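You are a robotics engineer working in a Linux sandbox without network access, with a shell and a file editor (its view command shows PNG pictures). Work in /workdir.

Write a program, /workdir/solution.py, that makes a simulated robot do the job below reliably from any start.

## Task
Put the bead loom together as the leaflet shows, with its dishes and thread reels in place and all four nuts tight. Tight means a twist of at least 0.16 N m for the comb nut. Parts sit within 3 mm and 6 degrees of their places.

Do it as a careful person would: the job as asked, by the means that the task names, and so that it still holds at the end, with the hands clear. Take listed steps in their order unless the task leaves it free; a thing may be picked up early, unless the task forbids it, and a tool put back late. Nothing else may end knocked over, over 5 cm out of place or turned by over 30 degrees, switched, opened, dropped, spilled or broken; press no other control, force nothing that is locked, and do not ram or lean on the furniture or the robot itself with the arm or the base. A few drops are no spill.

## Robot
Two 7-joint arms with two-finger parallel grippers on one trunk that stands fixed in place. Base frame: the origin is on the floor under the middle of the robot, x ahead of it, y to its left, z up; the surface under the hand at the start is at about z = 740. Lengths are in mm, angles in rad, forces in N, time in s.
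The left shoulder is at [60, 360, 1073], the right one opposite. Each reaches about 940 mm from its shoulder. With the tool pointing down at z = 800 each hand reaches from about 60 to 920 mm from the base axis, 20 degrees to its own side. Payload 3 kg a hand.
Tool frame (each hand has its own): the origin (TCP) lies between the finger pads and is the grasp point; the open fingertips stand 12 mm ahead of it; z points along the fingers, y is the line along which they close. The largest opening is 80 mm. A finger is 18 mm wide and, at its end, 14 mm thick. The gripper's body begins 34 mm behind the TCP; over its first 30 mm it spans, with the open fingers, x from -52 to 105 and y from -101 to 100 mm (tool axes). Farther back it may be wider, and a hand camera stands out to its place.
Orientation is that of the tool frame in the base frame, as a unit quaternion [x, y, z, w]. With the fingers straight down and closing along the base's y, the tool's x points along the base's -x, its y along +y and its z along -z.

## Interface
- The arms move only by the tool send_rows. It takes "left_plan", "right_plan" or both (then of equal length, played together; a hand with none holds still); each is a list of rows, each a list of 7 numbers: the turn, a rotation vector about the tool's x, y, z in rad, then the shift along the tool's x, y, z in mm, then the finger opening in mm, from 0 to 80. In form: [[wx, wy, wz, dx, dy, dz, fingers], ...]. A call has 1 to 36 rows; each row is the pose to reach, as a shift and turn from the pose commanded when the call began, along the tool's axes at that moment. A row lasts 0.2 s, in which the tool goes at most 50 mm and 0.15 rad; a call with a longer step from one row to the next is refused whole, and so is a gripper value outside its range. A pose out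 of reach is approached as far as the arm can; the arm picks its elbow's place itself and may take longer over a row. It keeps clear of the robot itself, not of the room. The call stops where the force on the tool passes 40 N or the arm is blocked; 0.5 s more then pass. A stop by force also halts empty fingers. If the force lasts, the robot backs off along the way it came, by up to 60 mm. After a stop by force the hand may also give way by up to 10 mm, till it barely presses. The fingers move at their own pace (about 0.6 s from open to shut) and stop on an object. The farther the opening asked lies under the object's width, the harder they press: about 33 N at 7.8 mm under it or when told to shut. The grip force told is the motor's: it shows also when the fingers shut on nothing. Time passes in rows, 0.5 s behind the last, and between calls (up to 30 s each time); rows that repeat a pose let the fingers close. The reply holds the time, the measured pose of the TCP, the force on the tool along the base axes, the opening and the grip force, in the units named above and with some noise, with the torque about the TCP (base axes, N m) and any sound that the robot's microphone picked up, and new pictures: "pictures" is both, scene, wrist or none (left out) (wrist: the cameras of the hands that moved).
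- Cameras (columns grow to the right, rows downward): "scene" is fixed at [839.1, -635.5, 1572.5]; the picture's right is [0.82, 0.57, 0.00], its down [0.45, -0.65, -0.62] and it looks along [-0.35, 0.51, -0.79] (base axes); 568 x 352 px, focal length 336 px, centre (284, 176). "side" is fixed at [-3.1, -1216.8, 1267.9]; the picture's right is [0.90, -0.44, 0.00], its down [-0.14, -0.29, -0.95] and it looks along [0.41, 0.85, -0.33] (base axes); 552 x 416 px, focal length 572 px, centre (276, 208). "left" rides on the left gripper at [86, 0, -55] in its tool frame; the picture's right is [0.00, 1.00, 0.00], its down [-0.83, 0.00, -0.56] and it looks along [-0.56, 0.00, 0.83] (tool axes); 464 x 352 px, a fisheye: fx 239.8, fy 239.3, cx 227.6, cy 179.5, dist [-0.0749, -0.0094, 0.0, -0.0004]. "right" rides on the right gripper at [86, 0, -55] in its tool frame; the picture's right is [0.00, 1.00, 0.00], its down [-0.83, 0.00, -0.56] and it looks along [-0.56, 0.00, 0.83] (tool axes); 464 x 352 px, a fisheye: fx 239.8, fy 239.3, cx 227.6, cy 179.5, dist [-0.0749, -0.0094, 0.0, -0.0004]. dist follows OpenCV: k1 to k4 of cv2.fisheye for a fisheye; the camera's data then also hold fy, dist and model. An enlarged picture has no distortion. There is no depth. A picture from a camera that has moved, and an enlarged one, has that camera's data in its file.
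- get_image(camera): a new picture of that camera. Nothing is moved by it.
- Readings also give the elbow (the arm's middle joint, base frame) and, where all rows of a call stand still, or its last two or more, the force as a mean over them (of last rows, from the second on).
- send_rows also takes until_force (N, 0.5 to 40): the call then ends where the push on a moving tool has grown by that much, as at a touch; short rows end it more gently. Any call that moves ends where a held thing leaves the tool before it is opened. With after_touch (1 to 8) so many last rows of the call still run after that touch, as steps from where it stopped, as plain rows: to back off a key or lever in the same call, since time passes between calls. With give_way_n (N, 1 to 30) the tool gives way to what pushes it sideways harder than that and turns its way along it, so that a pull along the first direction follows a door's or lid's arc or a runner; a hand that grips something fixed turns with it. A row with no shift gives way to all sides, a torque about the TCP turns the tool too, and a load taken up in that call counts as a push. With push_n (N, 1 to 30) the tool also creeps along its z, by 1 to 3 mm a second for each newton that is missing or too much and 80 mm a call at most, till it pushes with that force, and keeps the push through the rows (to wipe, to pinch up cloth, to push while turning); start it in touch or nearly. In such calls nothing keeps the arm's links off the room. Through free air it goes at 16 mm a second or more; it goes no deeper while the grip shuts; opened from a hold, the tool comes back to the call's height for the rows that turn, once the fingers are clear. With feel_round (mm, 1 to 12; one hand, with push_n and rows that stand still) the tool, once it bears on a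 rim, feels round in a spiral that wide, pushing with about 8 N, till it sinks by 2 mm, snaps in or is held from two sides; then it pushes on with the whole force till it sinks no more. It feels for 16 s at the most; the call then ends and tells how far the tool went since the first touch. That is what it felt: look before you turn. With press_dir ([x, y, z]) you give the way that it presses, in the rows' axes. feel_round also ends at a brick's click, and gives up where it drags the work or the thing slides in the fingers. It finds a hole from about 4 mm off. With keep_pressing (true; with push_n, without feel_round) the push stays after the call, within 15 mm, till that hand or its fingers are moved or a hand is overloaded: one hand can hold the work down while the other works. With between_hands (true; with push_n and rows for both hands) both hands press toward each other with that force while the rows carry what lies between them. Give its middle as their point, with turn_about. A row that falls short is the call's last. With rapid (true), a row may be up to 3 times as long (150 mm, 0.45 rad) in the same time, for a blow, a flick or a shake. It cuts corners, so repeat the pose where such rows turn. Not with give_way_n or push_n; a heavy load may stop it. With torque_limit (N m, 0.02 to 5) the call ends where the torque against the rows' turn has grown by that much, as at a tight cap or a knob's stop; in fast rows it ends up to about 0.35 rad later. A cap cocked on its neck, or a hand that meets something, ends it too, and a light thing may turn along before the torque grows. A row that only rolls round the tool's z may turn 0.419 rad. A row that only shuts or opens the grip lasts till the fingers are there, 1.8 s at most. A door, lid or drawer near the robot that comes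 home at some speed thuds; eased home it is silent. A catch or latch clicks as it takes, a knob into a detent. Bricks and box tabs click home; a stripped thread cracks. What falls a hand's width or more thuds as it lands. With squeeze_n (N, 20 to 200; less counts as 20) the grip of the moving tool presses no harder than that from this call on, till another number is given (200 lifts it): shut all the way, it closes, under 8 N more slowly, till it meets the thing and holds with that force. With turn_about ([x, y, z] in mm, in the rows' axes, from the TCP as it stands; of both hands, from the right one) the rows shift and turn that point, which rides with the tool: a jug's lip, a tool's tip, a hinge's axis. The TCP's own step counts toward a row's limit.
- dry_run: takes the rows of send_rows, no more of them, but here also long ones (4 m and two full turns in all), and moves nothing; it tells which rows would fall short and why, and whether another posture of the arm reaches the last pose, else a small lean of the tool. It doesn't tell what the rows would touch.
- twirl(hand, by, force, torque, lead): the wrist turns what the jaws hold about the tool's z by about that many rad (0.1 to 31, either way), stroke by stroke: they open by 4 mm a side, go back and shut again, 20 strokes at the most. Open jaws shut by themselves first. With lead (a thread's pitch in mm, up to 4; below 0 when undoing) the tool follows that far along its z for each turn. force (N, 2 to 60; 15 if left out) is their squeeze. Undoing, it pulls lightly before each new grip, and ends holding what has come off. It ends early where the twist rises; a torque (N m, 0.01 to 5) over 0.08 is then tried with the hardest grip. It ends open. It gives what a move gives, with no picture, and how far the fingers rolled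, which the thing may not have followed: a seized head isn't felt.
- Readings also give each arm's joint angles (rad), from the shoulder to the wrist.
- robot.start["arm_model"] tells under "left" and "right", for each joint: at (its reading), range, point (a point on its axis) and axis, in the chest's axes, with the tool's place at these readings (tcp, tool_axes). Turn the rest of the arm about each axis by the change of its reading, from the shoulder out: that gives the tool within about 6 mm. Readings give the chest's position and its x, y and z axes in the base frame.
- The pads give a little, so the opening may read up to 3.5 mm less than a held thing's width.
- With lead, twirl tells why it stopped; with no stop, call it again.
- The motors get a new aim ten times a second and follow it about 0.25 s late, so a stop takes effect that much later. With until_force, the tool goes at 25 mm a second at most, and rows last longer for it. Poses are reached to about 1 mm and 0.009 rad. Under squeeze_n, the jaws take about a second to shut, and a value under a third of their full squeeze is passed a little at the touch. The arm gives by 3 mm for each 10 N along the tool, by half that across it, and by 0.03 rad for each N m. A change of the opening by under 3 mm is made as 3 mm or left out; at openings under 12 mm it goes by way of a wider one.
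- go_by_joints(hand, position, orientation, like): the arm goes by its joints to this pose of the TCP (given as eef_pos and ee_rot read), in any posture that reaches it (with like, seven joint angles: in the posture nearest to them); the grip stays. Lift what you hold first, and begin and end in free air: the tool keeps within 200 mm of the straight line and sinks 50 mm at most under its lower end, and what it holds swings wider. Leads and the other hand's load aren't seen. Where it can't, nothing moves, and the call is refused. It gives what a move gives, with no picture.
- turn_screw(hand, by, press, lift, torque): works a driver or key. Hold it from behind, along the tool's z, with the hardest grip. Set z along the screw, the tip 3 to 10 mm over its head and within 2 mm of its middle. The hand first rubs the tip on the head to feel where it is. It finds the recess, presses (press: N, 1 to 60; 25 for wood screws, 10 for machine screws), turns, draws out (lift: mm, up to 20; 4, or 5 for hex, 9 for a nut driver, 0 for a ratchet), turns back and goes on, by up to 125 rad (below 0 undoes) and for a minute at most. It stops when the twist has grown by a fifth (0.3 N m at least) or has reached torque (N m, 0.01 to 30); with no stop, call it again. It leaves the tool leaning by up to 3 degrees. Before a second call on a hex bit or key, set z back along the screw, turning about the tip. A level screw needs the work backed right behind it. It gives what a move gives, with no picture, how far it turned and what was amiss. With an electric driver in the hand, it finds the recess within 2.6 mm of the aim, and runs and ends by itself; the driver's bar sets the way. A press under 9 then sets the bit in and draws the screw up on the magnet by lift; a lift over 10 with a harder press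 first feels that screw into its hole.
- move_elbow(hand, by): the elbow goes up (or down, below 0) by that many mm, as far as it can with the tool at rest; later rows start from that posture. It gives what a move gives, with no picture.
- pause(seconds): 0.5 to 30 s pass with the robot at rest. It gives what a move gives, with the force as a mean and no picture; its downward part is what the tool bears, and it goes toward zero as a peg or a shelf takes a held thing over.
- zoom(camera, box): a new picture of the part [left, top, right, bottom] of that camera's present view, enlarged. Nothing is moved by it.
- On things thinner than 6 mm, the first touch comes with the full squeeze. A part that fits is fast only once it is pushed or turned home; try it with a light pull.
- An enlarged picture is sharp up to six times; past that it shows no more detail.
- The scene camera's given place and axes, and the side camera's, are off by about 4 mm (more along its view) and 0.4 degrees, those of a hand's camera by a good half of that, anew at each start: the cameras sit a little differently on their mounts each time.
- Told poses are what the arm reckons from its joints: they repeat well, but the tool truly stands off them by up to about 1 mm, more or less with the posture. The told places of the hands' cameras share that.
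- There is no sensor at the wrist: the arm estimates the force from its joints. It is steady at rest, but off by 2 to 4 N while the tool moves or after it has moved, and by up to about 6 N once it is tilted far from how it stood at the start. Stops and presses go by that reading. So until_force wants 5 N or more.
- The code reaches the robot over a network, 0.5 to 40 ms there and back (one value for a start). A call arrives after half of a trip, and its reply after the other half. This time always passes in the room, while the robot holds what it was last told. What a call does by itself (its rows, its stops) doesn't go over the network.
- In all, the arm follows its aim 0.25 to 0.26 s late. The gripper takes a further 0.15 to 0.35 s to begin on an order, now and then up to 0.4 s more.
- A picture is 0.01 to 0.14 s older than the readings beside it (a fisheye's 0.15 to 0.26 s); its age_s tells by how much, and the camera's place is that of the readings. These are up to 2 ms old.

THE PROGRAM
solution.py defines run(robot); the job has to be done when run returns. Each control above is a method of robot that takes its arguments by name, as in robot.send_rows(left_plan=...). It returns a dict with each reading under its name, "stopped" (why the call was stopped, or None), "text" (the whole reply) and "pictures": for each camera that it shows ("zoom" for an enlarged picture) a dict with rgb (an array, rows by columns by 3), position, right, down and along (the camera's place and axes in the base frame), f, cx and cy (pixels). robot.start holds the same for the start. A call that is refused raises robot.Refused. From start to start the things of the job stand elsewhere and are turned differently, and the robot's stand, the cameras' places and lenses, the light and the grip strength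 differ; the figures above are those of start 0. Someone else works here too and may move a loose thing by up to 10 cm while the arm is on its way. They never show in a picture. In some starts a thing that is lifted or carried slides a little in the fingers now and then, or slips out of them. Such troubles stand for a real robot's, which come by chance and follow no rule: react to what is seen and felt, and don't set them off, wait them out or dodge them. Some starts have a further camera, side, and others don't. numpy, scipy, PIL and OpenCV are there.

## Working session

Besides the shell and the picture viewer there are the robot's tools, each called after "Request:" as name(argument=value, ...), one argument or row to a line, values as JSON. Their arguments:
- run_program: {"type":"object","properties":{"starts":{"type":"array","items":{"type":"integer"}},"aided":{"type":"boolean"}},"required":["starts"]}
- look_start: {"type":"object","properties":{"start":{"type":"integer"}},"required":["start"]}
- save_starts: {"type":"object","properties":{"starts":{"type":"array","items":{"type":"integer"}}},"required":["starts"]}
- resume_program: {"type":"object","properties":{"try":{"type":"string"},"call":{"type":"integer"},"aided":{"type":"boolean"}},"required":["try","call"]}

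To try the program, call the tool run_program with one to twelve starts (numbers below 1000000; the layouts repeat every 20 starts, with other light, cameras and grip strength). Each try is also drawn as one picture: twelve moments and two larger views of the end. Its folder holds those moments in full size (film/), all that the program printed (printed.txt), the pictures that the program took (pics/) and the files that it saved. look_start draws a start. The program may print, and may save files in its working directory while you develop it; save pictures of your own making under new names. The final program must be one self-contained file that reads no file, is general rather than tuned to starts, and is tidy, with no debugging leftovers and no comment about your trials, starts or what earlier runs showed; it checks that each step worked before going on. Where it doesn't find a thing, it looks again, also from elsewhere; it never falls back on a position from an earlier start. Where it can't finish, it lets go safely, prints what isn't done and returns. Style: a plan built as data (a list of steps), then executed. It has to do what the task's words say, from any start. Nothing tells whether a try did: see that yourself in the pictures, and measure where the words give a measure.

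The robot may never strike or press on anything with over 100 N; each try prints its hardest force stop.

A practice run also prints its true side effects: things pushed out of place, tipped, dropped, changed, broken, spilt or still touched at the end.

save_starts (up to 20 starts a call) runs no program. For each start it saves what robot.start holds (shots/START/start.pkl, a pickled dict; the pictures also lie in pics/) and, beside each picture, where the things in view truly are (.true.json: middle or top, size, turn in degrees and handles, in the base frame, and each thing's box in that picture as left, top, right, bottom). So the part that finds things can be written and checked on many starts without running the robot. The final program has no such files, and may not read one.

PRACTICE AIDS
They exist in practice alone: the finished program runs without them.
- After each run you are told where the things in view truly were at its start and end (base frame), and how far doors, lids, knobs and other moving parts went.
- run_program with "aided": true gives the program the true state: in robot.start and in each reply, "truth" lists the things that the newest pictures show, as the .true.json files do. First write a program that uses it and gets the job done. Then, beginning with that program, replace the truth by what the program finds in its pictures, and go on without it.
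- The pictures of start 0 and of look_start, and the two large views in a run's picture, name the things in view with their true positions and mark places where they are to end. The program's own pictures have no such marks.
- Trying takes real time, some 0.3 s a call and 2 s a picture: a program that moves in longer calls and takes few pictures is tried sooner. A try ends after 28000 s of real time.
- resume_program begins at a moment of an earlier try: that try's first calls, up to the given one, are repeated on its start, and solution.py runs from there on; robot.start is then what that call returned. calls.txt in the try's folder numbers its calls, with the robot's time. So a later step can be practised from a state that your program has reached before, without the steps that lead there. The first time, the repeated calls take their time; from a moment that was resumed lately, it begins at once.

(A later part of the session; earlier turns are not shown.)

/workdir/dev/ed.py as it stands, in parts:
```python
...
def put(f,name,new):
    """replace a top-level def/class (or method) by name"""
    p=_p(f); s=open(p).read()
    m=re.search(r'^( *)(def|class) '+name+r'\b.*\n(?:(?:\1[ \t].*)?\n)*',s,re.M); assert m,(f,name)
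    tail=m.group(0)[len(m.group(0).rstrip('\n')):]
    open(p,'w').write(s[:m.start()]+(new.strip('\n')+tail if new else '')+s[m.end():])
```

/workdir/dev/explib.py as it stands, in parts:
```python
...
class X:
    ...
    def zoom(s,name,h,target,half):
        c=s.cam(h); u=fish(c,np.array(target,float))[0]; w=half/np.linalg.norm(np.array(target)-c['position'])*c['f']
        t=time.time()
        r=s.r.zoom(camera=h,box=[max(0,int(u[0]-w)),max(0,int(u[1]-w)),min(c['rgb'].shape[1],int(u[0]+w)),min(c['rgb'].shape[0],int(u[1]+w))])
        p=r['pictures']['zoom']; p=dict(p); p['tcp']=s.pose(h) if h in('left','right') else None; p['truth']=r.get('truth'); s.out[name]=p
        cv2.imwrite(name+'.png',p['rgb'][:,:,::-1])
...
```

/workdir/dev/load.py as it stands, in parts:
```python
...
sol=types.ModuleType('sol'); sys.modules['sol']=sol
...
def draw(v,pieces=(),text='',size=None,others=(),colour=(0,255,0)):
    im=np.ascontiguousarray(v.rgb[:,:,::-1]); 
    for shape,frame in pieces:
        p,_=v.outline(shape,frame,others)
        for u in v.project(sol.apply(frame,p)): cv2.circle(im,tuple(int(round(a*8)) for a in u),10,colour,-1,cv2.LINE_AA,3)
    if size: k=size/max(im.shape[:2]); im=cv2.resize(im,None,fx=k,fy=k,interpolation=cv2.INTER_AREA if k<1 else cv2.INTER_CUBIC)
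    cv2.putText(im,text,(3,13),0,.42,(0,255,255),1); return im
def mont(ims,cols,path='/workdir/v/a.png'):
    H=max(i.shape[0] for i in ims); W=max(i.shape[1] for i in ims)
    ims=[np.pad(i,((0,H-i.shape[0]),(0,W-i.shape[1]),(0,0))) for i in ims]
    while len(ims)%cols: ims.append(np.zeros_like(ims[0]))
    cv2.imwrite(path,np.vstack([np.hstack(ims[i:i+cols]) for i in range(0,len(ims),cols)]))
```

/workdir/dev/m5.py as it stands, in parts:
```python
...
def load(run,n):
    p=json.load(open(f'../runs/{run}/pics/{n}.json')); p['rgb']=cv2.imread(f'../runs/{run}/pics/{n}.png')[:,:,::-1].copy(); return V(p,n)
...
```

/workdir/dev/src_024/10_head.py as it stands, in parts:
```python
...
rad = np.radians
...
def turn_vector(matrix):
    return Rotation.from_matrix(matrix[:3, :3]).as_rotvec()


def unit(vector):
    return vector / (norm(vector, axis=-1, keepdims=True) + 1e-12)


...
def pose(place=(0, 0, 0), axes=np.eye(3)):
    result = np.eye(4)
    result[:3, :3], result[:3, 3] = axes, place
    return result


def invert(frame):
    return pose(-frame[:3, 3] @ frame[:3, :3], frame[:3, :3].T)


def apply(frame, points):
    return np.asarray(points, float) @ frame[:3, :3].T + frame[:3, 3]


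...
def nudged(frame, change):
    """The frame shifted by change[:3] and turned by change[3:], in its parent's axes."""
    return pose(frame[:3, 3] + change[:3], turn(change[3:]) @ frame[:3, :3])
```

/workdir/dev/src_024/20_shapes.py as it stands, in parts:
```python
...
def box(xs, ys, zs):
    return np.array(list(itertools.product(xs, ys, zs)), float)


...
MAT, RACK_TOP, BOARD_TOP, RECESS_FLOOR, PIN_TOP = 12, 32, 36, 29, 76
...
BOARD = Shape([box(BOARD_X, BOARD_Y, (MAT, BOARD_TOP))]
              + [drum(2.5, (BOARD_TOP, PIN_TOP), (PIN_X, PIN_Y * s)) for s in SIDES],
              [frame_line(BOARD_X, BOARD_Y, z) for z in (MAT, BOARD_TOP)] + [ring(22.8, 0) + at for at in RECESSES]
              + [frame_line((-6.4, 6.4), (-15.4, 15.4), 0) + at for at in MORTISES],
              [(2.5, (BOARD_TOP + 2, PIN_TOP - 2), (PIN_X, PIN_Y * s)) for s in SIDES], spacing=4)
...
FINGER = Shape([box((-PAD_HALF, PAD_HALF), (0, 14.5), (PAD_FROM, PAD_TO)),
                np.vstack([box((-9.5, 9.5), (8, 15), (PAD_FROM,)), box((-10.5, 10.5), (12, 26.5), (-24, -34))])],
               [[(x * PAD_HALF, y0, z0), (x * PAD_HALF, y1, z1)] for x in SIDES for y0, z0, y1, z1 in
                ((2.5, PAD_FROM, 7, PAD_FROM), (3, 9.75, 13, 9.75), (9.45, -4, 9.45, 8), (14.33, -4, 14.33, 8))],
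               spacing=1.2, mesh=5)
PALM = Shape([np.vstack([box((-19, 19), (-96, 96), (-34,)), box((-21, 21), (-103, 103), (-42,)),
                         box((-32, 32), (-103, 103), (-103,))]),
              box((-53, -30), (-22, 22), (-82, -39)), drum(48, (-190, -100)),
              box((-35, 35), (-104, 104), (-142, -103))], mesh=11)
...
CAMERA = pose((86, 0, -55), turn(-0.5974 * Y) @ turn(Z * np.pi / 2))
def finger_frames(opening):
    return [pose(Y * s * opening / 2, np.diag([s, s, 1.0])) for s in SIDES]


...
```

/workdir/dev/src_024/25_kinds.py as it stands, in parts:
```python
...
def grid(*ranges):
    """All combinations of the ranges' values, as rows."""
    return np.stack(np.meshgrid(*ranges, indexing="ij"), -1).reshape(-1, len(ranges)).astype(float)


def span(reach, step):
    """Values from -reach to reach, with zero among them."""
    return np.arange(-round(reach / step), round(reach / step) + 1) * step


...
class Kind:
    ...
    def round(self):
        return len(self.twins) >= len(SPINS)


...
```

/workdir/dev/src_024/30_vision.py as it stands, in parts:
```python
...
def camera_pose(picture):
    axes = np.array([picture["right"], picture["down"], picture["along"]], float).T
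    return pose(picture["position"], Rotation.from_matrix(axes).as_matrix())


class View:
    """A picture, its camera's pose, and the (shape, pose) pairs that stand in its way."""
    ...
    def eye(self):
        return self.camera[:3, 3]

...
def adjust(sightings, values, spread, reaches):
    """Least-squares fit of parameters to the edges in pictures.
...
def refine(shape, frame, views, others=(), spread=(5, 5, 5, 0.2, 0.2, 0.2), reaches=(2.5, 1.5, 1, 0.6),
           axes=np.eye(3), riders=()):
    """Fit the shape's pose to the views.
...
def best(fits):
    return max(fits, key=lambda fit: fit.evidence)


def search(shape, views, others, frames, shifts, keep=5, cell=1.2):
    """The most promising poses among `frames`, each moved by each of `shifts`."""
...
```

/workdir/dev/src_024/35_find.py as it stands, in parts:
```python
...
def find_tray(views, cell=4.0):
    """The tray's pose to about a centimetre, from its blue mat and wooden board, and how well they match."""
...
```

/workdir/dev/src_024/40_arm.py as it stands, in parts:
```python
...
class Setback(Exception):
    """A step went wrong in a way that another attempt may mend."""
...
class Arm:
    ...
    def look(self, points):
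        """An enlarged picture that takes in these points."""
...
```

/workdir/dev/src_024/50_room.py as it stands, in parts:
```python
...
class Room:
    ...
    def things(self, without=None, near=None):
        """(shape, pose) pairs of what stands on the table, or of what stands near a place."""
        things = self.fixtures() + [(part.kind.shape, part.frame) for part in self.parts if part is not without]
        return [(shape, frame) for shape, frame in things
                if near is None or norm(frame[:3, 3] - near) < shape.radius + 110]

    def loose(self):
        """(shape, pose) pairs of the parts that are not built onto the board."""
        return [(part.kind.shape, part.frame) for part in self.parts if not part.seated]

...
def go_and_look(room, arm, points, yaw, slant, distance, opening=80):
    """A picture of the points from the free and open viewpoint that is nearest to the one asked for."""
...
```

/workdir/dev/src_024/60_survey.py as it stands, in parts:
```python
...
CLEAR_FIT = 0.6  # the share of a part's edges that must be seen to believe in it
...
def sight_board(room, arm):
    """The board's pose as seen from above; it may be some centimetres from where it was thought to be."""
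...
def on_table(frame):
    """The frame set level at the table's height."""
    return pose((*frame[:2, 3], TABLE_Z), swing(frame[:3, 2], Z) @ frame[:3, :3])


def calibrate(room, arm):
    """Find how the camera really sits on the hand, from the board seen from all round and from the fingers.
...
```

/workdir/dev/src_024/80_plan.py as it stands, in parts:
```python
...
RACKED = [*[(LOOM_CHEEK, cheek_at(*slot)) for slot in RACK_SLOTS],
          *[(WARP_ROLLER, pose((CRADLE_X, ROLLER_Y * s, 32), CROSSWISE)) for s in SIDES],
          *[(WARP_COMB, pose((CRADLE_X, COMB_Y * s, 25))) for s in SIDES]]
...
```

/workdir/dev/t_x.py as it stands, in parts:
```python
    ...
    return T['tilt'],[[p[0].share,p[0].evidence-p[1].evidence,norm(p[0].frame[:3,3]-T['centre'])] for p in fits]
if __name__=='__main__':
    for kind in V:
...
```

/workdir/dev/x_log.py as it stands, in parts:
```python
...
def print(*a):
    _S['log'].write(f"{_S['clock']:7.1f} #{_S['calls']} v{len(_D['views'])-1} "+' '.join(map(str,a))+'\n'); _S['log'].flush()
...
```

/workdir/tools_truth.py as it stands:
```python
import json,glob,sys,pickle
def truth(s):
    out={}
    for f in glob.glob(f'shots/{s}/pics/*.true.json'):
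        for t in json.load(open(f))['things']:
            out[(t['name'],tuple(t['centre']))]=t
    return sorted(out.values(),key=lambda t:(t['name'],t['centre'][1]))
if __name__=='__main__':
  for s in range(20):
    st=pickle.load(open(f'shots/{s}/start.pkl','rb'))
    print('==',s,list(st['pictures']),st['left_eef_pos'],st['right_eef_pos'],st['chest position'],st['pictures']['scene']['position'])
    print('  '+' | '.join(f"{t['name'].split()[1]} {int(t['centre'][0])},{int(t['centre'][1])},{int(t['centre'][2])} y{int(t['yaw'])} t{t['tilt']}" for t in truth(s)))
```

View /workdir/v/a.png

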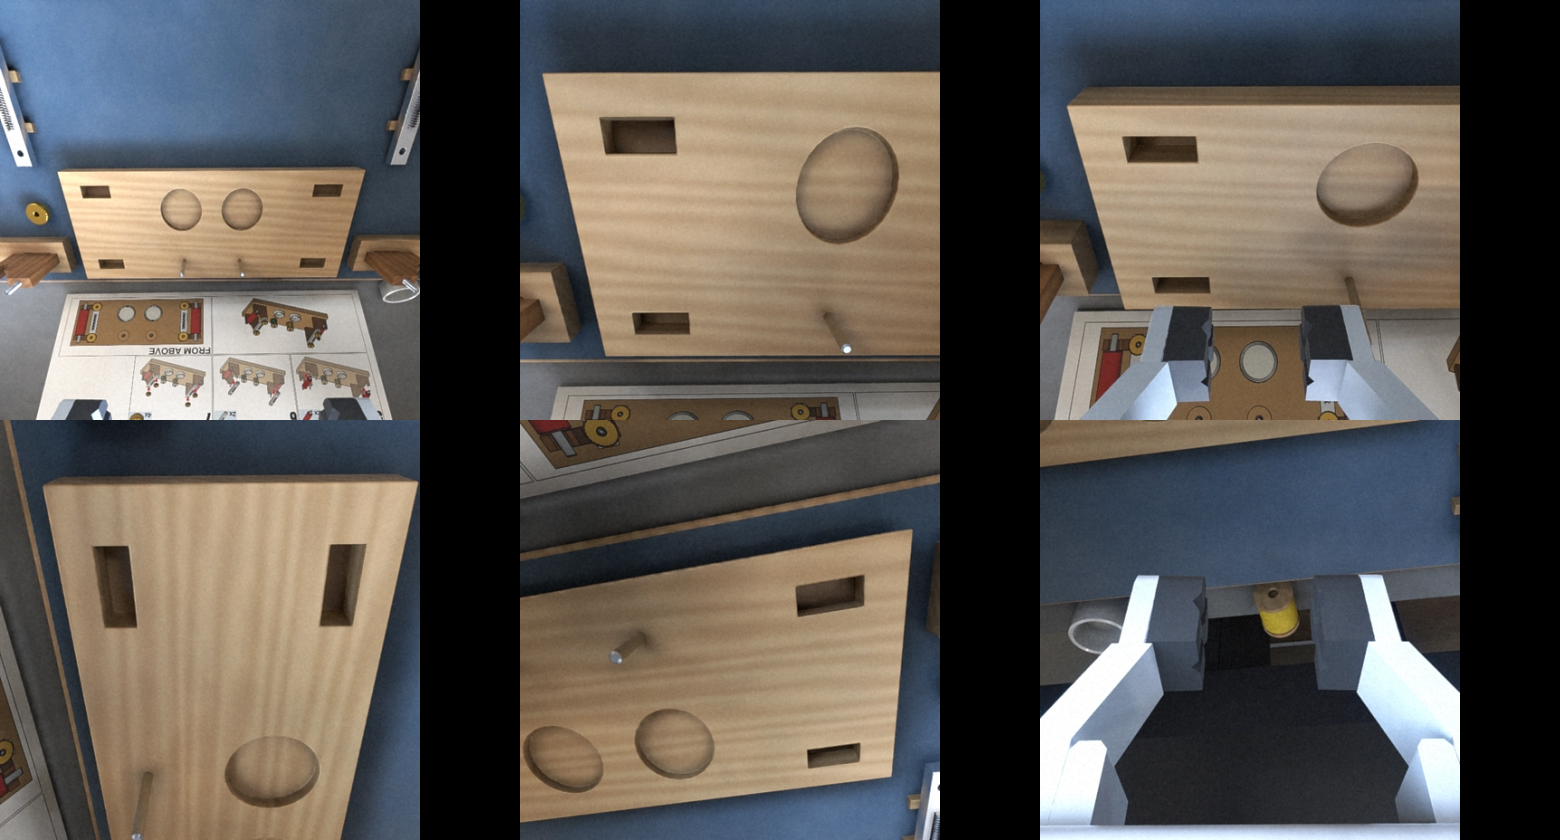

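```bash
cd /workdir/dev; cat load.py; cat > t_cal3.py <<'E'
"""replay the calibration from the pictures of a run: t_cal3.py run [draw]"""
from load import *; import sol, json, glob
from sol import *
def pic(f):
    p=json.load(open(f)); p['rgb']=cv2.imread(f[:-5]+'.png')[...,::-1].copy(); return p
def mk(f,opening):
    p=pic(f); cam=camera_pose(p); tool=cam@invert(CAMERA)
    v=View(p,cam,[(PALM,tool)]+[(FINGER,tool@a) for a in finger_frames(opening)]); v.tool,v.opening=tool,opening; return v
class A: pass
def replay(run,first,side,board=None,nviews=4):
    fs=sorted(glob.glob(f'/workdir/runs/{run}/pics/*zoom.json'))
    room=A(); room.things=lambda:[None,None]+room.loose(); room.loose=lambda:[(k.shape,room.board@p) for k,p in RACKED]
    arm=A(); arm.side=side; arm.name='x'
    if board is None:
        st=[View(pic(f)) for f in glob.glob(f'/workdir/runs/{run}/pics/000_*.json')]
        room.board,m=find_tray(st); print('tray',room.board[:3,3],m)
        sol.go_and_look=lambda *a:mk(fs[first-1],80)
        room.board=sight_board(room,arm); print('sighted',room.board[:3,3],np.degrees(turn_vector(room.board)))
    else: room.board=board
    views=[mk(f,24) for f in fs[first:first+nviews+1]]; it=iter(views)
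    sol.go_and_look=lambda *a:next(it); arm.look=lambda p:next(it); arm.tool=views[-1].tool
    return room,arm,views
if __name__=='__main__':
    np.set_printoptions(precision=3,suppress=True,linewidth=200)
    old=sol.adjust; last={}
    def adj(s,v,sp,r):
        v,sup=old(s,v,sp,r)
        if len(v)==12: print(r,v[:3],np.degrees(v[3:6]),v[6:9],np.degrees(v[9:]),[round(x.mean(),2) for x in sup],round(np.concatenate(sup).mean(),3)); last['v']=v
        return v,sup
    sol.adjust=adj
    room,arm,views=replay(sys.argv[1],int(sys.argv[2]),int(sys.argv[3]))
    try: print(calibrate(room,arm)[:3,3])
    except Setback as e: print(e)
    v=last['v']
    for w in views: w.camera=w.tool@nudged(CAMERA,v[:6])
    mont([draw(w,[(BOARD,nudged(room.board,v[6:]))] if i<4 else [(FINGER,w.tool@a) for a in finger_frames(24)],str(i),500) for i,w in enumerate(views)],3)
E
OMP_NUM_THREADS=1 python t_cal3.py 025_start131 1 -1
```

```text
"""exec all src files into a module named sol"""
import glob,types,sys,pickle,os
os.chdir('/workdir'); sys.path.insert(0,'/workdir')
def source(): return '\n'.join(open(f).read() for f in sorted(glob.glob('/workdir/dev/src/*.py')))
sol=types.ModuleType('sol'); sys.modules['sol']=sol
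open('/tmp/sol_all.py','w').write(source())
exec(compile(source(),'/tmp/sol_all.py','exec'),sol.__dict__)
import numpy as np; np.set_printoptions(precision=2,suppress=True,linewidth=170)
from tools_truth import truth
def start(s): return pickle.load(open(f'/workdir/shots/{s}/start.pkl','rb'))
def centre(s):
    return np.mean([t['centre'][:2] for t in truth(s) if 'roller' in t['name']],0)+[120,0]
import cv2
def unpack(d,mount=None):
    cam=d['camera'] if mount is None else d['tool']@mount
    v=sol.View(dict(rgb=cv2.imdecode(d['png'],1),f=d['f'],cx=d['cx'],cy=d['cy']),cam,[(sh,d['tool']@f) for sh,f in [(sol.PALM,np.eye(4))]+[(sol.FINGER,f) for f in sol.finger_frames(d['opening'])]])
    v.tool,v.opening=d['tool'],d['opening']; return v
COL=[0,1,3,4,6,8,10,11,12,13,15,17]
def col(s): return pickle.load(open(f'/workdir/runs/010_start{s}/out.pkl','rb'))
def draw(v,pieces=(),text='',size=None,others=(),colour=(0,255,0)):
    im=np.ascontiguousarray(v.rgb[:,:,::-1]); 
    for shape,frame in pieces:
        p,_=v.outline(shape,frame,others)
        for u in v.project(sol.apply(frame,p)): cv2.circle(im,tuple(int(round(a*8)) for a in u),10,colour,-1,cv2.LINE_AA,3)
    if size: k=size/max(im.shape[:2]); im=cv2.resize(im,None,fx=k,fy=k,interpolation=cv2.INTER_AREA if k<1 else cv2.INTER_CUBIC)
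    cv2.putText(im,text,(3,13),0,.42,(0,255,255),1); return im
def mont(ims,cols,path='/workdir/v/a.png'):
    H=max(i.shape[0] for i in ims); W=max(i.shape[1] for i in ims)
    ims=[np.pad(i,((0,H-i.shape[0]),(0,W-i.shape[1]),(0,0))) for i in ims]
    while len(ims)%cols: ims.append(np.zeros_like(ims[0]))
    cv2.imwrite(path,np.vstack([np.hstack(ims[i:i+cols]) for i in range(0,len(ims),cols)]))
tray [596. -64. 740.] 0.5899506
sighted [601.558 -64.325 740.   ] [-0.    -0.     0.254]
(8, 6, 4) [-0.627 -0.306 -1.209] [-0.188 -0.03   0.316] [ 0.108  0.634 -0.143] [ 0.001 -0.048 -0.329] [np.float64(0.92), np.float64(0.77), np.float64(0.32), np.float64(0.32)] 0.564
(3, 2, 1.5) [-0.832 -0.047 -1.37 ] [-0.134 -0.02   0.373] [ 0.355  0.602 -0.159] [-0.043 -0.096 -0.39 ] [np.float64(0.94), np.float64(0.78), np.float64(0.33), np.float64(0.34)] 0.576
(1, 0.6, 0.6) [-0.999 -0.022 -1.12 ] [-0.118  0.001  0.373] [ 0.421  0.574 -0.445] [-0.029 -0.048 -0.39 ] [np.float64(0.94), np.float64(0.79), np.float64(0.33), np.float64(0.34), np.float64(0.17), np.float64(0.24)] 0.551
the x camera's pictures of the board do not agree
```

View /workdir/v/a.png

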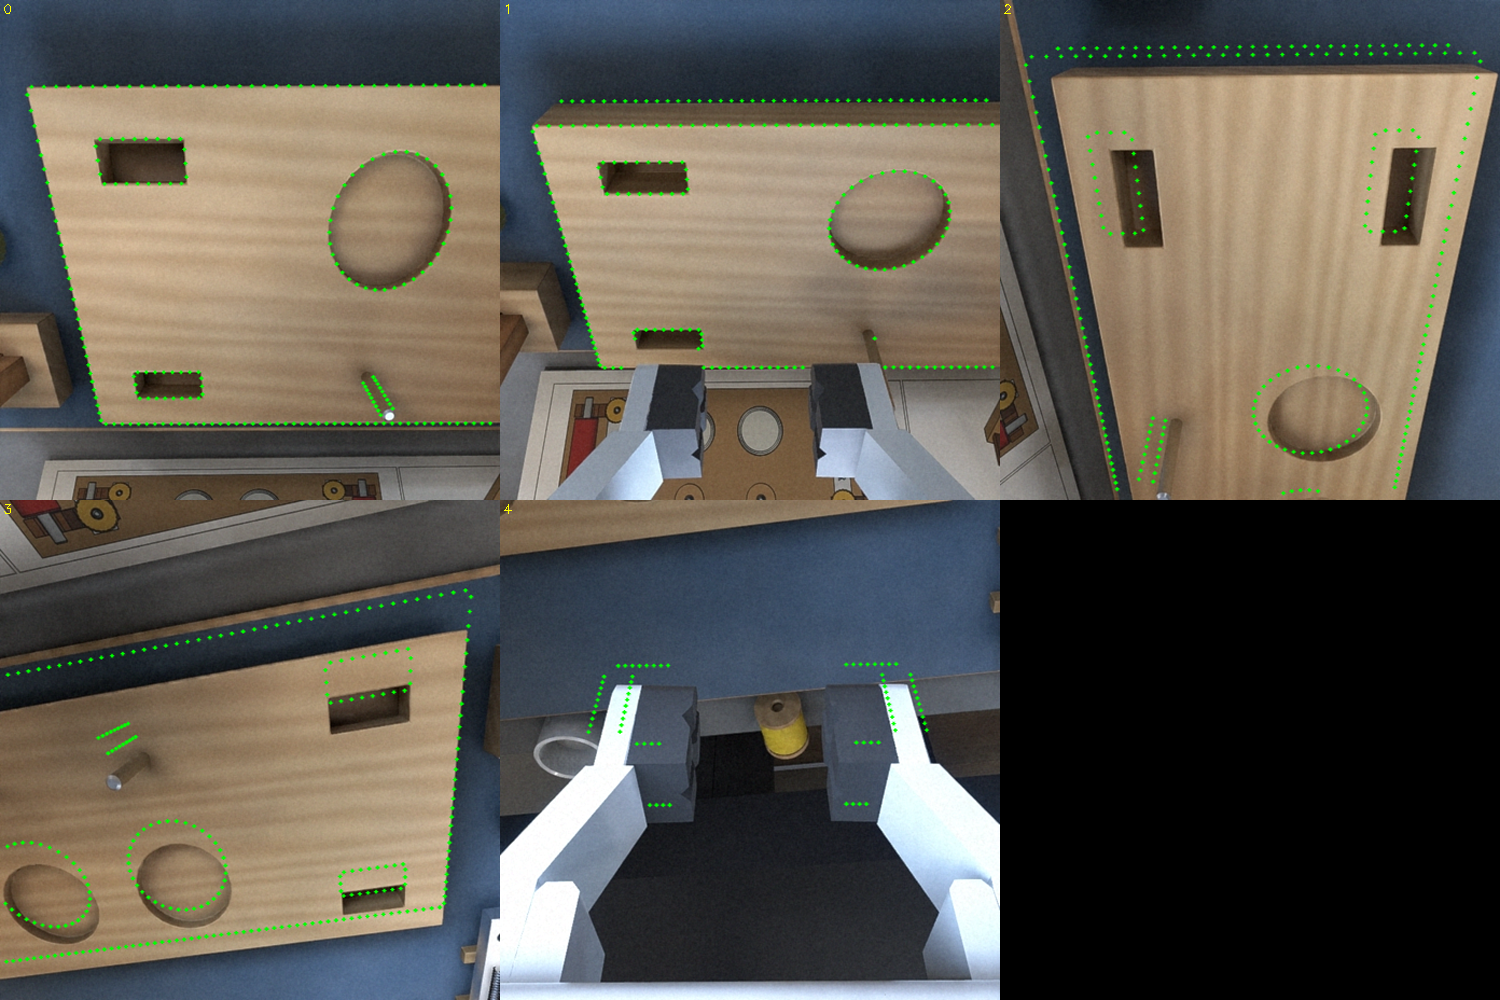

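```bash
cd /workdir/dev; cat ed.py; cat > _e.py <<'E'
from ed import *
put('60_survey','sight_board','''def locate_board(room, view, reach, spin):
    """The board's fit in one view, sought this far and turned this much from where it is thought to be."""
    frames = [nudged(room.board, [x, y, 0, 0, 0, a])
              for x, y, a in grid(span(reach, 20), span(reach, 20), span(spin, 0.015))]
    return best(refine(BOARD, frame, [view], room.things()[2:], (8, 8, 5, 0.005, 0.005, 0.05), (5, 4, 3, 2, 1))
                for frame in search(BOARD, [view], (), frames, grid(span(10, 2), span(10, 2), [0]), 4, 2))


def sight_board(room, arm):
    """The board's pose as seen from above; it may be some centimetres from where it was thought to be."""
    for yaw, reach, spin in ((0, 40, 0.12), (-arm.side, 100, 0.3)):
        view = go_and_look(room, arm, apply(room.board, box((-100, 100), (-200, 200), (BOARD_TOP,))), yaw, 0.3, 340)
        fit = locate_board(room, view, reach, spin)
        if fit.share > 0.5:
            return on_table(fit.frame)
    raise Setback("the board is not to be seen")
''')
put('60_survey','calibrate','''def rough_shifts(room, views):
    """The camera's shift on the hand and the board's in the room that explain where each view sees the board."""
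    slopes, seen = [np.diag([0.1, 0.1, 0.1, 0.1, 0.1, 1])], [np.zeros(6)]
    for view in views:
        fit = locate_board(room, view, 20, 0.015)
        if fit.share > 0.5:
            slopes.append(np.c_[-view.tool[:3, :3], np.eye(3)])
            seen.append(fit.frame[:3, 3] - room.board[:3, 3])
    return np.split(np.linalg.lstsq(np.vstack(slopes), np.concatenate(seen), rcond=None)[0], 2)


def fit_mount(room, views, fingers):
    """The camera's pose on the hand and the board's pose that suit these views; None if they do not agree."""
    values, spread = np.zeros(12), [4, 4, 4, 0.005, 0.005, 0.005, 8, 8, 1, 0.002, 0.002, 0.03]
    values[:3], values[6:9] = rough_shifts(room, views)
    for reaches in ((8, 6, 4), (3, 2, 1.5), (1, 0.6, 0.6)):
        for view in views + [fingers]:
            view.camera = view.tool @ nudged(CAMERA, values[:6])
        sightings = [(view, BOARD, nudged(room.board, values[6:]), room.loose(),
                      lambda v, tool=view.tool: invert(tool @ nudged(CAMERA, v[:6])) @ nudged(room.board, v[6:]))
                     for view in views]
        sightings += [(fingers, FINGER, fingers.tool @ at, (), lambda v, at=at: invert(nudged(CAMERA, v[:6])) @ at)
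                      for at in finger_frames(fingers.opening) if reaches[0] < 2]
        values, support = adjust(sightings, values, spread, reaches)
    if np.concatenate(support).mean() < CLEAR_FIT:
        return None
    return nudged(CAMERA, values[:6]), on_table(nudged(room.board, values[6:]))


def calibrate(room, arm):
    """Find how the camera really sits on the hand, from the board seen from all round and from the fingers.

    Returns the board's pose.
    """
    patch = apply(room.board, box((-66, 66), (5 * arm.side, 165 * arm.side), (BOARD_TOP,)))
    for aside, distance in ((0, 190), (-0.5, 230)):
        views = [go_and_look(room, arm, patch, -(yaw + aside) * arm.side, slant, distance, 24)
                 for yaw, slant in ((0, 0.2), (0, 0.7), (1.57, 0.5), (3, 0.3))]
        found = fit_mount(room, views, arm.look(apply(arm.tool, box((-14, 14), (-32, 32), (-12, 16)))))
        if found:
            arm.mount, board = found
            return board
    raise Setback(f"the {arm.name} camera's pictures of the board do not agree")
''')
E
python _e.py; sed -i 's/round(x.mean(),2)/float(round(x.mean(),2))/' t_cal3.py; time OMP_NUM_THREADS=1 python t_cal3.py 025_start131 1 -1
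```

```text
import re
def _p(f): return '/workdir/dev/'+('src/' if f[0].isdigit() else '')+f+('' if f.endswith('.py') else '.py')
def sub(f,a,b,n=1):
    p=_p(f); s=open(p).read(); assert s.count(a)==n or (n==0 and a in s),(f,a,s.count(a)); open(p,'w').write(s.replace(a,b))
def put(f,name,new):
    """replace a top-level def/class (or method) by name"""
    p=_p(f); s=open(p).read()
    m=re.search(r'^( *)(def|class) '+name+r'\b.*\n(?:(?:\1[ \t].*)?\n)*',s,re.M); assert m,(f,name)
    tail=m.group(0)[len(m.group(0).rstrip('\n')):]
    open(p,'w').write(s[:m.start()]+(new.strip('\n')+tail if new else '')+s[m.end():])
tray [596. -64. 740.] 0.5899506
sighted [601.558 -64.325 740.   ] [-0.    -0.     0.254]
(8, 6, 4) [ 4.342 -0.644 -1.532] [-0.147  0.051  0.327] [-5.092  0.117 -0.109] [-0.004 -0.015 -0.332] [0.91, 0.78, 0.95, 0.9] 0.888
(3, 2, 1.5) [ 4.288 -0.598 -1.543] [-0.166  0.062  0.378] [-5.063  0.16  -0.133] [-0.015 -0.032 -0.372] [0.94, 0.79, 0.95, 0.9] 0.896
(1, 0.6, 0.6) [ 4.107 -0.799 -1.17 ] [-0.217  0.116  0.361] [-5.085  0.15  -0.598] [-0.025 -0.011 -0.363] [0.95, 0.8, 0.95, 0.9, 0.9, 0.86] 0.898
[596.474 -64.175 740.   ]
real	0m3.701s
user	0m3.578s
sys	0m0.120s
```

View /workdir/v/a.png

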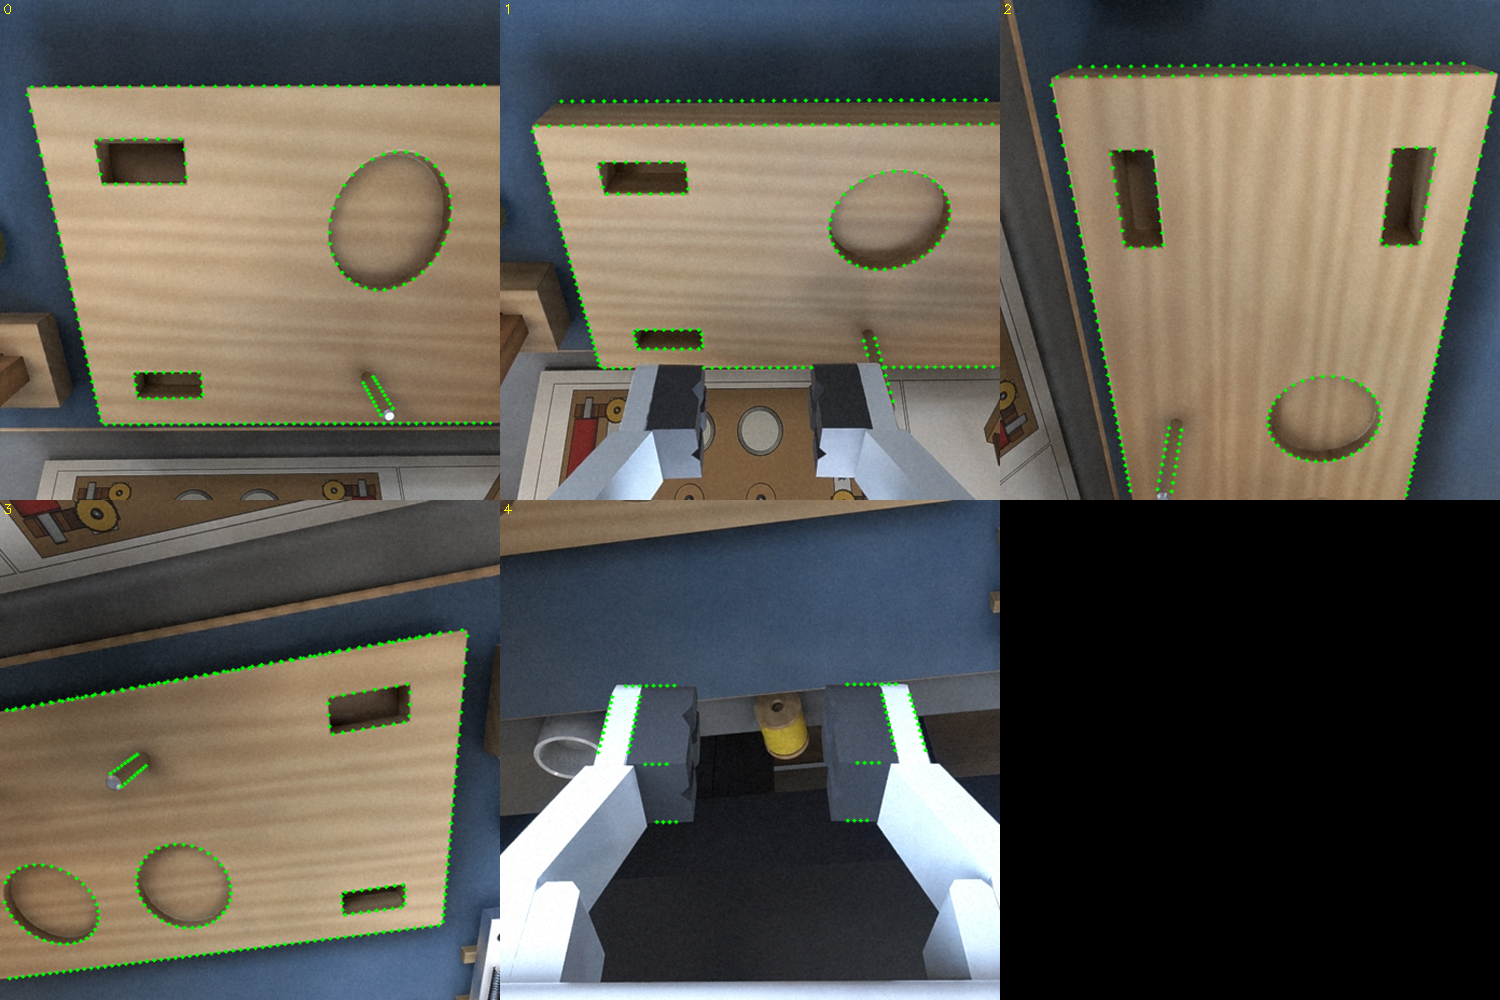

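```bash
cd /workdir/dev; cat > t_cal4.py <<'E'
"""stress the calibration: t_cal4.py trials runs..."""
from t_cal3 import *
np.set_printoptions(precision=2,suppress=True,linewidth=220)
N=int(sys.argv[1]); C0=sol.CAMERA.copy(); rng=np.random.default_rng(1)
old=sol.adjust; last={}
def adj(s,v,sp,r):
    v,sup=old(s,v,sp,r)
    if len(v)==12: last['sup']=np.array([x.mean() for x in sup])
    return v,sup
sol.adjust=adj
def diff(a,b): return np.r_[b[:3,3]-a[:3,3],np.degrees(turn_vector(b[:3,:3]@a[:3,:3].T))]
for run in sys.argv[2:]:
    fs=sorted(glob.glob(f'/workdir/runs/{run}/pics/*zoom.json'))
    if len(fs)<11: continue
    tray,m=find_tray([View(pic(f)) for f in glob.glob(f'/workdir/runs/{run}/pics/000_*.json')])
    room=A(); room.things=lambda:[None,None]+room.loose(); room.loose=lambda:[(k.shape,room.board@p) for k,p in RACKED]
    for first in (1,6):
        ref=None; worst=np.zeros(6); fails=0; lo=1
        for t in range(N+1):
            sol.CAMERA=C0 if t==0 else nudged(ref,np.r_[unit(rng.normal(size=3))*9,unit(rng.normal(size=3))*rad(0.9)])
            def mk2(f,o):
                v=mk(f,o); v.camera=v.tool@sol.CAMERA; return v
            room.board=tray; f=locate_board(room,mk2(fs[0],80),40,0.12); room.board=on_table(f.frame)
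            if f.share<=0.5: print('  sight',f.share)
            vs=[mk2(g,24) for g in fs[first:first+5]]
            r=fit_mount(room,vs[:4],vs[4])
            if t==0:
                ref=r[0]; print(run,first,diff(C0,ref),last['sup'],end=' ')
            elif r is None: fails+=1
            else: worst=np.maximum(worst,np.abs(diff(ref,r[0]))); lo=min(lo,last['sup'].min())
        print('| fails',fails,'worst',worst,f'{lo:.2f}',flush=True)
E
export OMP_NUM_THREADS=1; (python t_cal4.py 3 $(cd ../runs; ls -d 024_*) > /tmp/c1.txt 2>&1 &) ; timeout 560 python t_cal4.py 3 $(cd ../runs; ls -d 025_*) > /tmp/c2.txt 2>&1; sleep 5; cat /tmp/c1.txt /tmp/c2.txt
```

```text
024_start120 1 [ 2.36  0.18 -0.37  0.19 -0.21 -0.12] [0.92 0.75 0.89 0.87 0.89 0.92] | fails 0 worst [0.05 0.29 0.02 0.05 0.01 0.1 ] 0.75
024_start120 6 [-1.62 -0.26  3.2   0.09  0.05 -0.03] [0.97 0.78 0.96 0.89 0.9  0.9 ] | fails 0 worst [0.15 0.14 0.   0.03 0.05 0.05] 0.78
024_start121 1 [-0.37 -1.73 -0.46  0.07  0.13 -0.23] [0.95 0.8  0.96 0.95 0.89 0.68] | fails 0 worst [0.13 0.36 0.   0.07 0.04 0.12] 0.68
024_start121 6 [ 0.83 -3.78  0.19  0.08  0.04  0.08] [0.96 0.86 0.95 0.94 0.9  0.89] | fails 0 worst [0.2  0.14 0.01 0.03 0.06 0.05] 0.84
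024_start122 1 [-2.5  -0.55  3.88 -0.01 -0.06  0.06] [0.93 0.83 0.93 0.88 0.93 0.96] | fails 0 worst [0.16 0.2  0.01 0.01 0.05 0.12] 0.81
024_start122 6 [ 1.59  0.62 -0.67  0.26  0.1   0.07] [0.96 0.89 0.97 0.96 0.95 0.95] | fails 0 worst [0.07 0.19 0.01 0.03 0.02 0.08] 0.88
024_start123 1 [-0.33 -1.13  1.68 -0.09 -0.13 -0.04] [0.95 0.8  0.93 0.89 0.88 0.9 ] | fails 0 worst [0.15 0.16 1.12 0.01 0.05 0.08] 0.57
024_start123 6 [ 2.02 -3.29 -0.84  0.07  0.08 -0.26] [0.96 0.86 0.97 0.94 0.94 0.96] | fails 0 worst [0.06 0.26 0.01 0.04 0.02 0.1 ] 0.85
024_start124 1 [ 3.24 -0.23 -4.12 -0.16 -0.19 -0.03] [0.91 0.73 0.89 0.89 0.92 0.89] | fails 0 worst [0.28 0.38 0.02 0.01 0.09 0.27] 0.58
024_start124 6 [-2.41 -0.42  3.63 -0.08 -0.06 -0.1 ] [0.92 0.73 0.91 0.86 0.85 0.84] | fails 0 worst [0.19 0.17 0.01 0.02 0.06 0.08] 0.73
024_start125 1 [-0.51  1.04  2.84  0.22 -0.15 -0.14] [0.94 0.79 0.93 0.87 0.87 0.93] | fails 0 worst [0.2  0.2  0.01 0.02 0.06 0.1 ] 0.74
024_start125 6 [-0.33 -1.2   1.34 -0.18  0.07 -0.23] [0.92 0.8  0.93 0.91 0.89 0.95] | fails 0 worst [0.08 0.37 0.78 0.05 0.02 0.15] 0.64
024_start126 1 [-1.39  1.25 -1.29  0.13 -0.12  0.02] [0.97 0.85 0.95 0.97 0.86 0.84] | fails 0 worst [0.18 0.18 0.03 0.02 0.05 0.08] 0.79
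024_start126 6 [ 0.37 -2.34 -0.02  0.08 -0.11  0.14] [0.95 0.78 0.96 0.96 0.56 0.9 ] | fails 0 worst [0.09 0.52 0.83 0.13 0.03 0.04] 0.39
024_start127 1 [ 0.2  -1.68 -1.83  0.09  0.1   0.49] [0.95 0.56 0.95 0.93 0.92 0.89] | fails 0 worst [0.26 0.24 1.44 0.04 0.08 0.1 ] 0.53
024_start127 6 [-1.29 -1.16  0.41  0.19 -0.02 -0.17] [0.96 0.84 0.97 0.95 0.59 0.91] | fails 0 worst [0.13 0.66 0.01 0.18 0.04 0.06] 0.60
024_start128 1 [0.25 1.31 3.56 0.06 0.09 0.02] [0.86 0.75 0.87 0.85 0.86 0.89] | fails 0 worst [0.25 0.29 0.01 0.05 0.08 0.12] 0.74
024_start128 6 [ 0.18  0.48  1.12 -0.13  0.27  0.  ] [0.97 0.79 0.97 0.84 0.95 0.94] | fails 0 worst [0.09 0.16 0.01 0.01 0.03 0.09] 0.77
024_start129 1 [-0.9  -3.45  0.   -0.02  0.02  0.05] [0.94 0.78 0.93 0.91 0.34 0.69] | fails 0 worst [0.17 0.64 0.09 0.15 0.05 0.1 ] 0.31
024_start129 6 [-0.55 -0.06  2.42  0.03 -0.05  0.14] [0.97 0.79 0.96 0.94 0.96 0.86] | fails 0 worst [0.09 0.12 0.01 0.02 0.03 0.08] 0.76
025_start130 1 [ 0.25  0.02 -0.28  0.19 -0.02 -0.09] [0.96 0.81 0.96 0.95 0.94 0.92] | fails 0 worst [0.06 0.19 0.01 0.03 0.02 0.08] 0.80
025_start130 6 [-1.66  3.31  0.42  0.28 -0.02 -0.18] [0.95 0.81 0.95 0.94 0.84 0.88] | fails 0 worst [0.15 0.13 0.   0.03 0.05 0.06] 0.78
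025_start131 1 [ 4.11 -0.8  -1.17 -0.22  0.12  0.36] [0.95 0.8  0.95 0.9  0.9  0.86] | fails 0 worst [0.14 0.15 0.01 0.03 0.04 0.06] 0.79
/workdir/dev/t_cal4.py:8: RuntimeWarning: Mean of empty slice.
  if len(v)==12: last['sup']=np.array([x.mean() for x in sup])
numpy/_core/_methods.py:144: RuntimeWarning: invalid value encountered in scalar divide
  ret = ret.dtype.type(ret / rcount)
025_start131 6 [ 4.25 -0.84 -1.8  -0.23  0.12  0.43] [0.96 0.94 0.81 0.96  nan  nan] | fails 0 worst [0.09 0.11 0.63 0.03 0.03 0.03] 1.00
025_start132 1 [ 2.62  0.37 -1.89 -0.2   0.19 -0.03] [0.96 0.63 0.96 0.89 0.97 0.94] | fails 0 worst [0.26 0.14 0.02 0.01 0.08 0.08] 0.60
025_start132 6 [-2.1  -1.2   1.41  0.05  0.17 -0.17] [0.95 0.76 0.95 0.93 0.9  0.93] | fails 0 worst [0.07 0.14 1.48 0.02 0.02 0.09] 0.52
025_start133 1 [-0.91  0.    1.4  -0.31  0.19 -0.03] [0.96 0.8  0.96 0.97 0.85 0.78] | fails 0 worst [0.21 0.14 0.01 0.02 0.07 0.08] 0.73
025_start133 6 [-0.95  0.53 -0.65 -0.17 -0.18 -0.07] [0.96 0.8  0.97 0.95 0.59 0.96] | fails 0 worst [0.17 0.25 0.02 0.04 0.05 0.09] 0.51
025_start134 1 [-3.03 -0.67  2.93  0.01  0.04  0.18] [0.96 0.79 0.96 0.92 0.94 0.97] | fails 0 worst [0.14 0.1  0.82 0.01 0.04 0.07] 0.58
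025_start134 6 [ 0.48  0.39 -2.09  0.06 -0.06  0.28] [0.95 0.79 0.95 0.92 0.93 0.88] | fails 0 worst [0.18 0.26 0.01 0.04 0.06 0.1 ] 0.80
025_start135 1 [-0.48 -1.57  0.98  0.06 -0.13 -0.16] [0.9  0.73 0.91 0.86 0.71 0.71] | fails 0 worst [0.16 0.42 0.05 0.1  0.05 0.11] 0.53
025_start135 6 [ 1.3  -0.7  -0.62 -0.04  0.01 -0.05] [0.9  0.83 0.96 0.96 0.87 0.86] | fails 0 worst [0.11 0.23 0.01 0.03 0.03 0.11] 0.82
025_start136 1 [-1.91  1.87  1.28 -0.02  0.01 -0.44] [0.9  0.8  0.95 0.91 0.97 0.87] | fails 0 worst [0.1  0.25 0.01 0.02 0.03 0.14] 0.77
025_start136 6 [ 0.38  1.61 -1.88 -0.11 -0.13  0.09] [0.92 0.78 0.91 0.78 0.85 0.92] | fails 0 worst [0.16 0.1  0.02 0.02 0.05 0.08] 0.76
025_start137 1 [-0.16  0.27  3.84  0.03  0.2  -0.08] [0.93 0.79 0.94 0.9  0.85 0.84] | fails 0 worst [0.16 0.21 0.02 0.03 0.05 0.08] 0.78
025_start137 6 [ 1.89 -2.13  0.52  0.21  0.04  0.06] [0.95 0.72 0.94 0.95 0.83 0.91] | fails 0 worst [0.18 0.14 0.02 0.04 0.05 0.08] 0.67
025_start138 1 [-0.65  0.56  0.07  0.07  0.07  0.02] [0.98 0.8  0.96 0.97 0.65 0.75] | fails 0 worst [0.27 0.51 0.03 0.12 0.08 0.08] 0.45
025_start138 6 [ 1.26 -0.35 -0.16  0.06  0.21 -0.23] [0.95 0.81 0.94 0.94 0.76 0.59] | fails 0 worst [0.13 0.5  0.02 0.11 0.04 0.1 ] 0.39
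025_start139 1 [-2.33 -1.4   2.76 -0.05  0.09 -0.05] [0.97 0.87 0.98 0.97 0.97 0.71] | fails 0 worst [0.13 0.18 0.01 0.05 0.04 0.05] 0.65
025_start139 6 [-0.8   0.07 -0.02  0.1  -0.01 -0.04] [0.95 0.72 0.95 0.91 0.77 0.86] | fails 0 worst [0.09 0.14 0.01 0.02 0.03 0.08] 0.71
```

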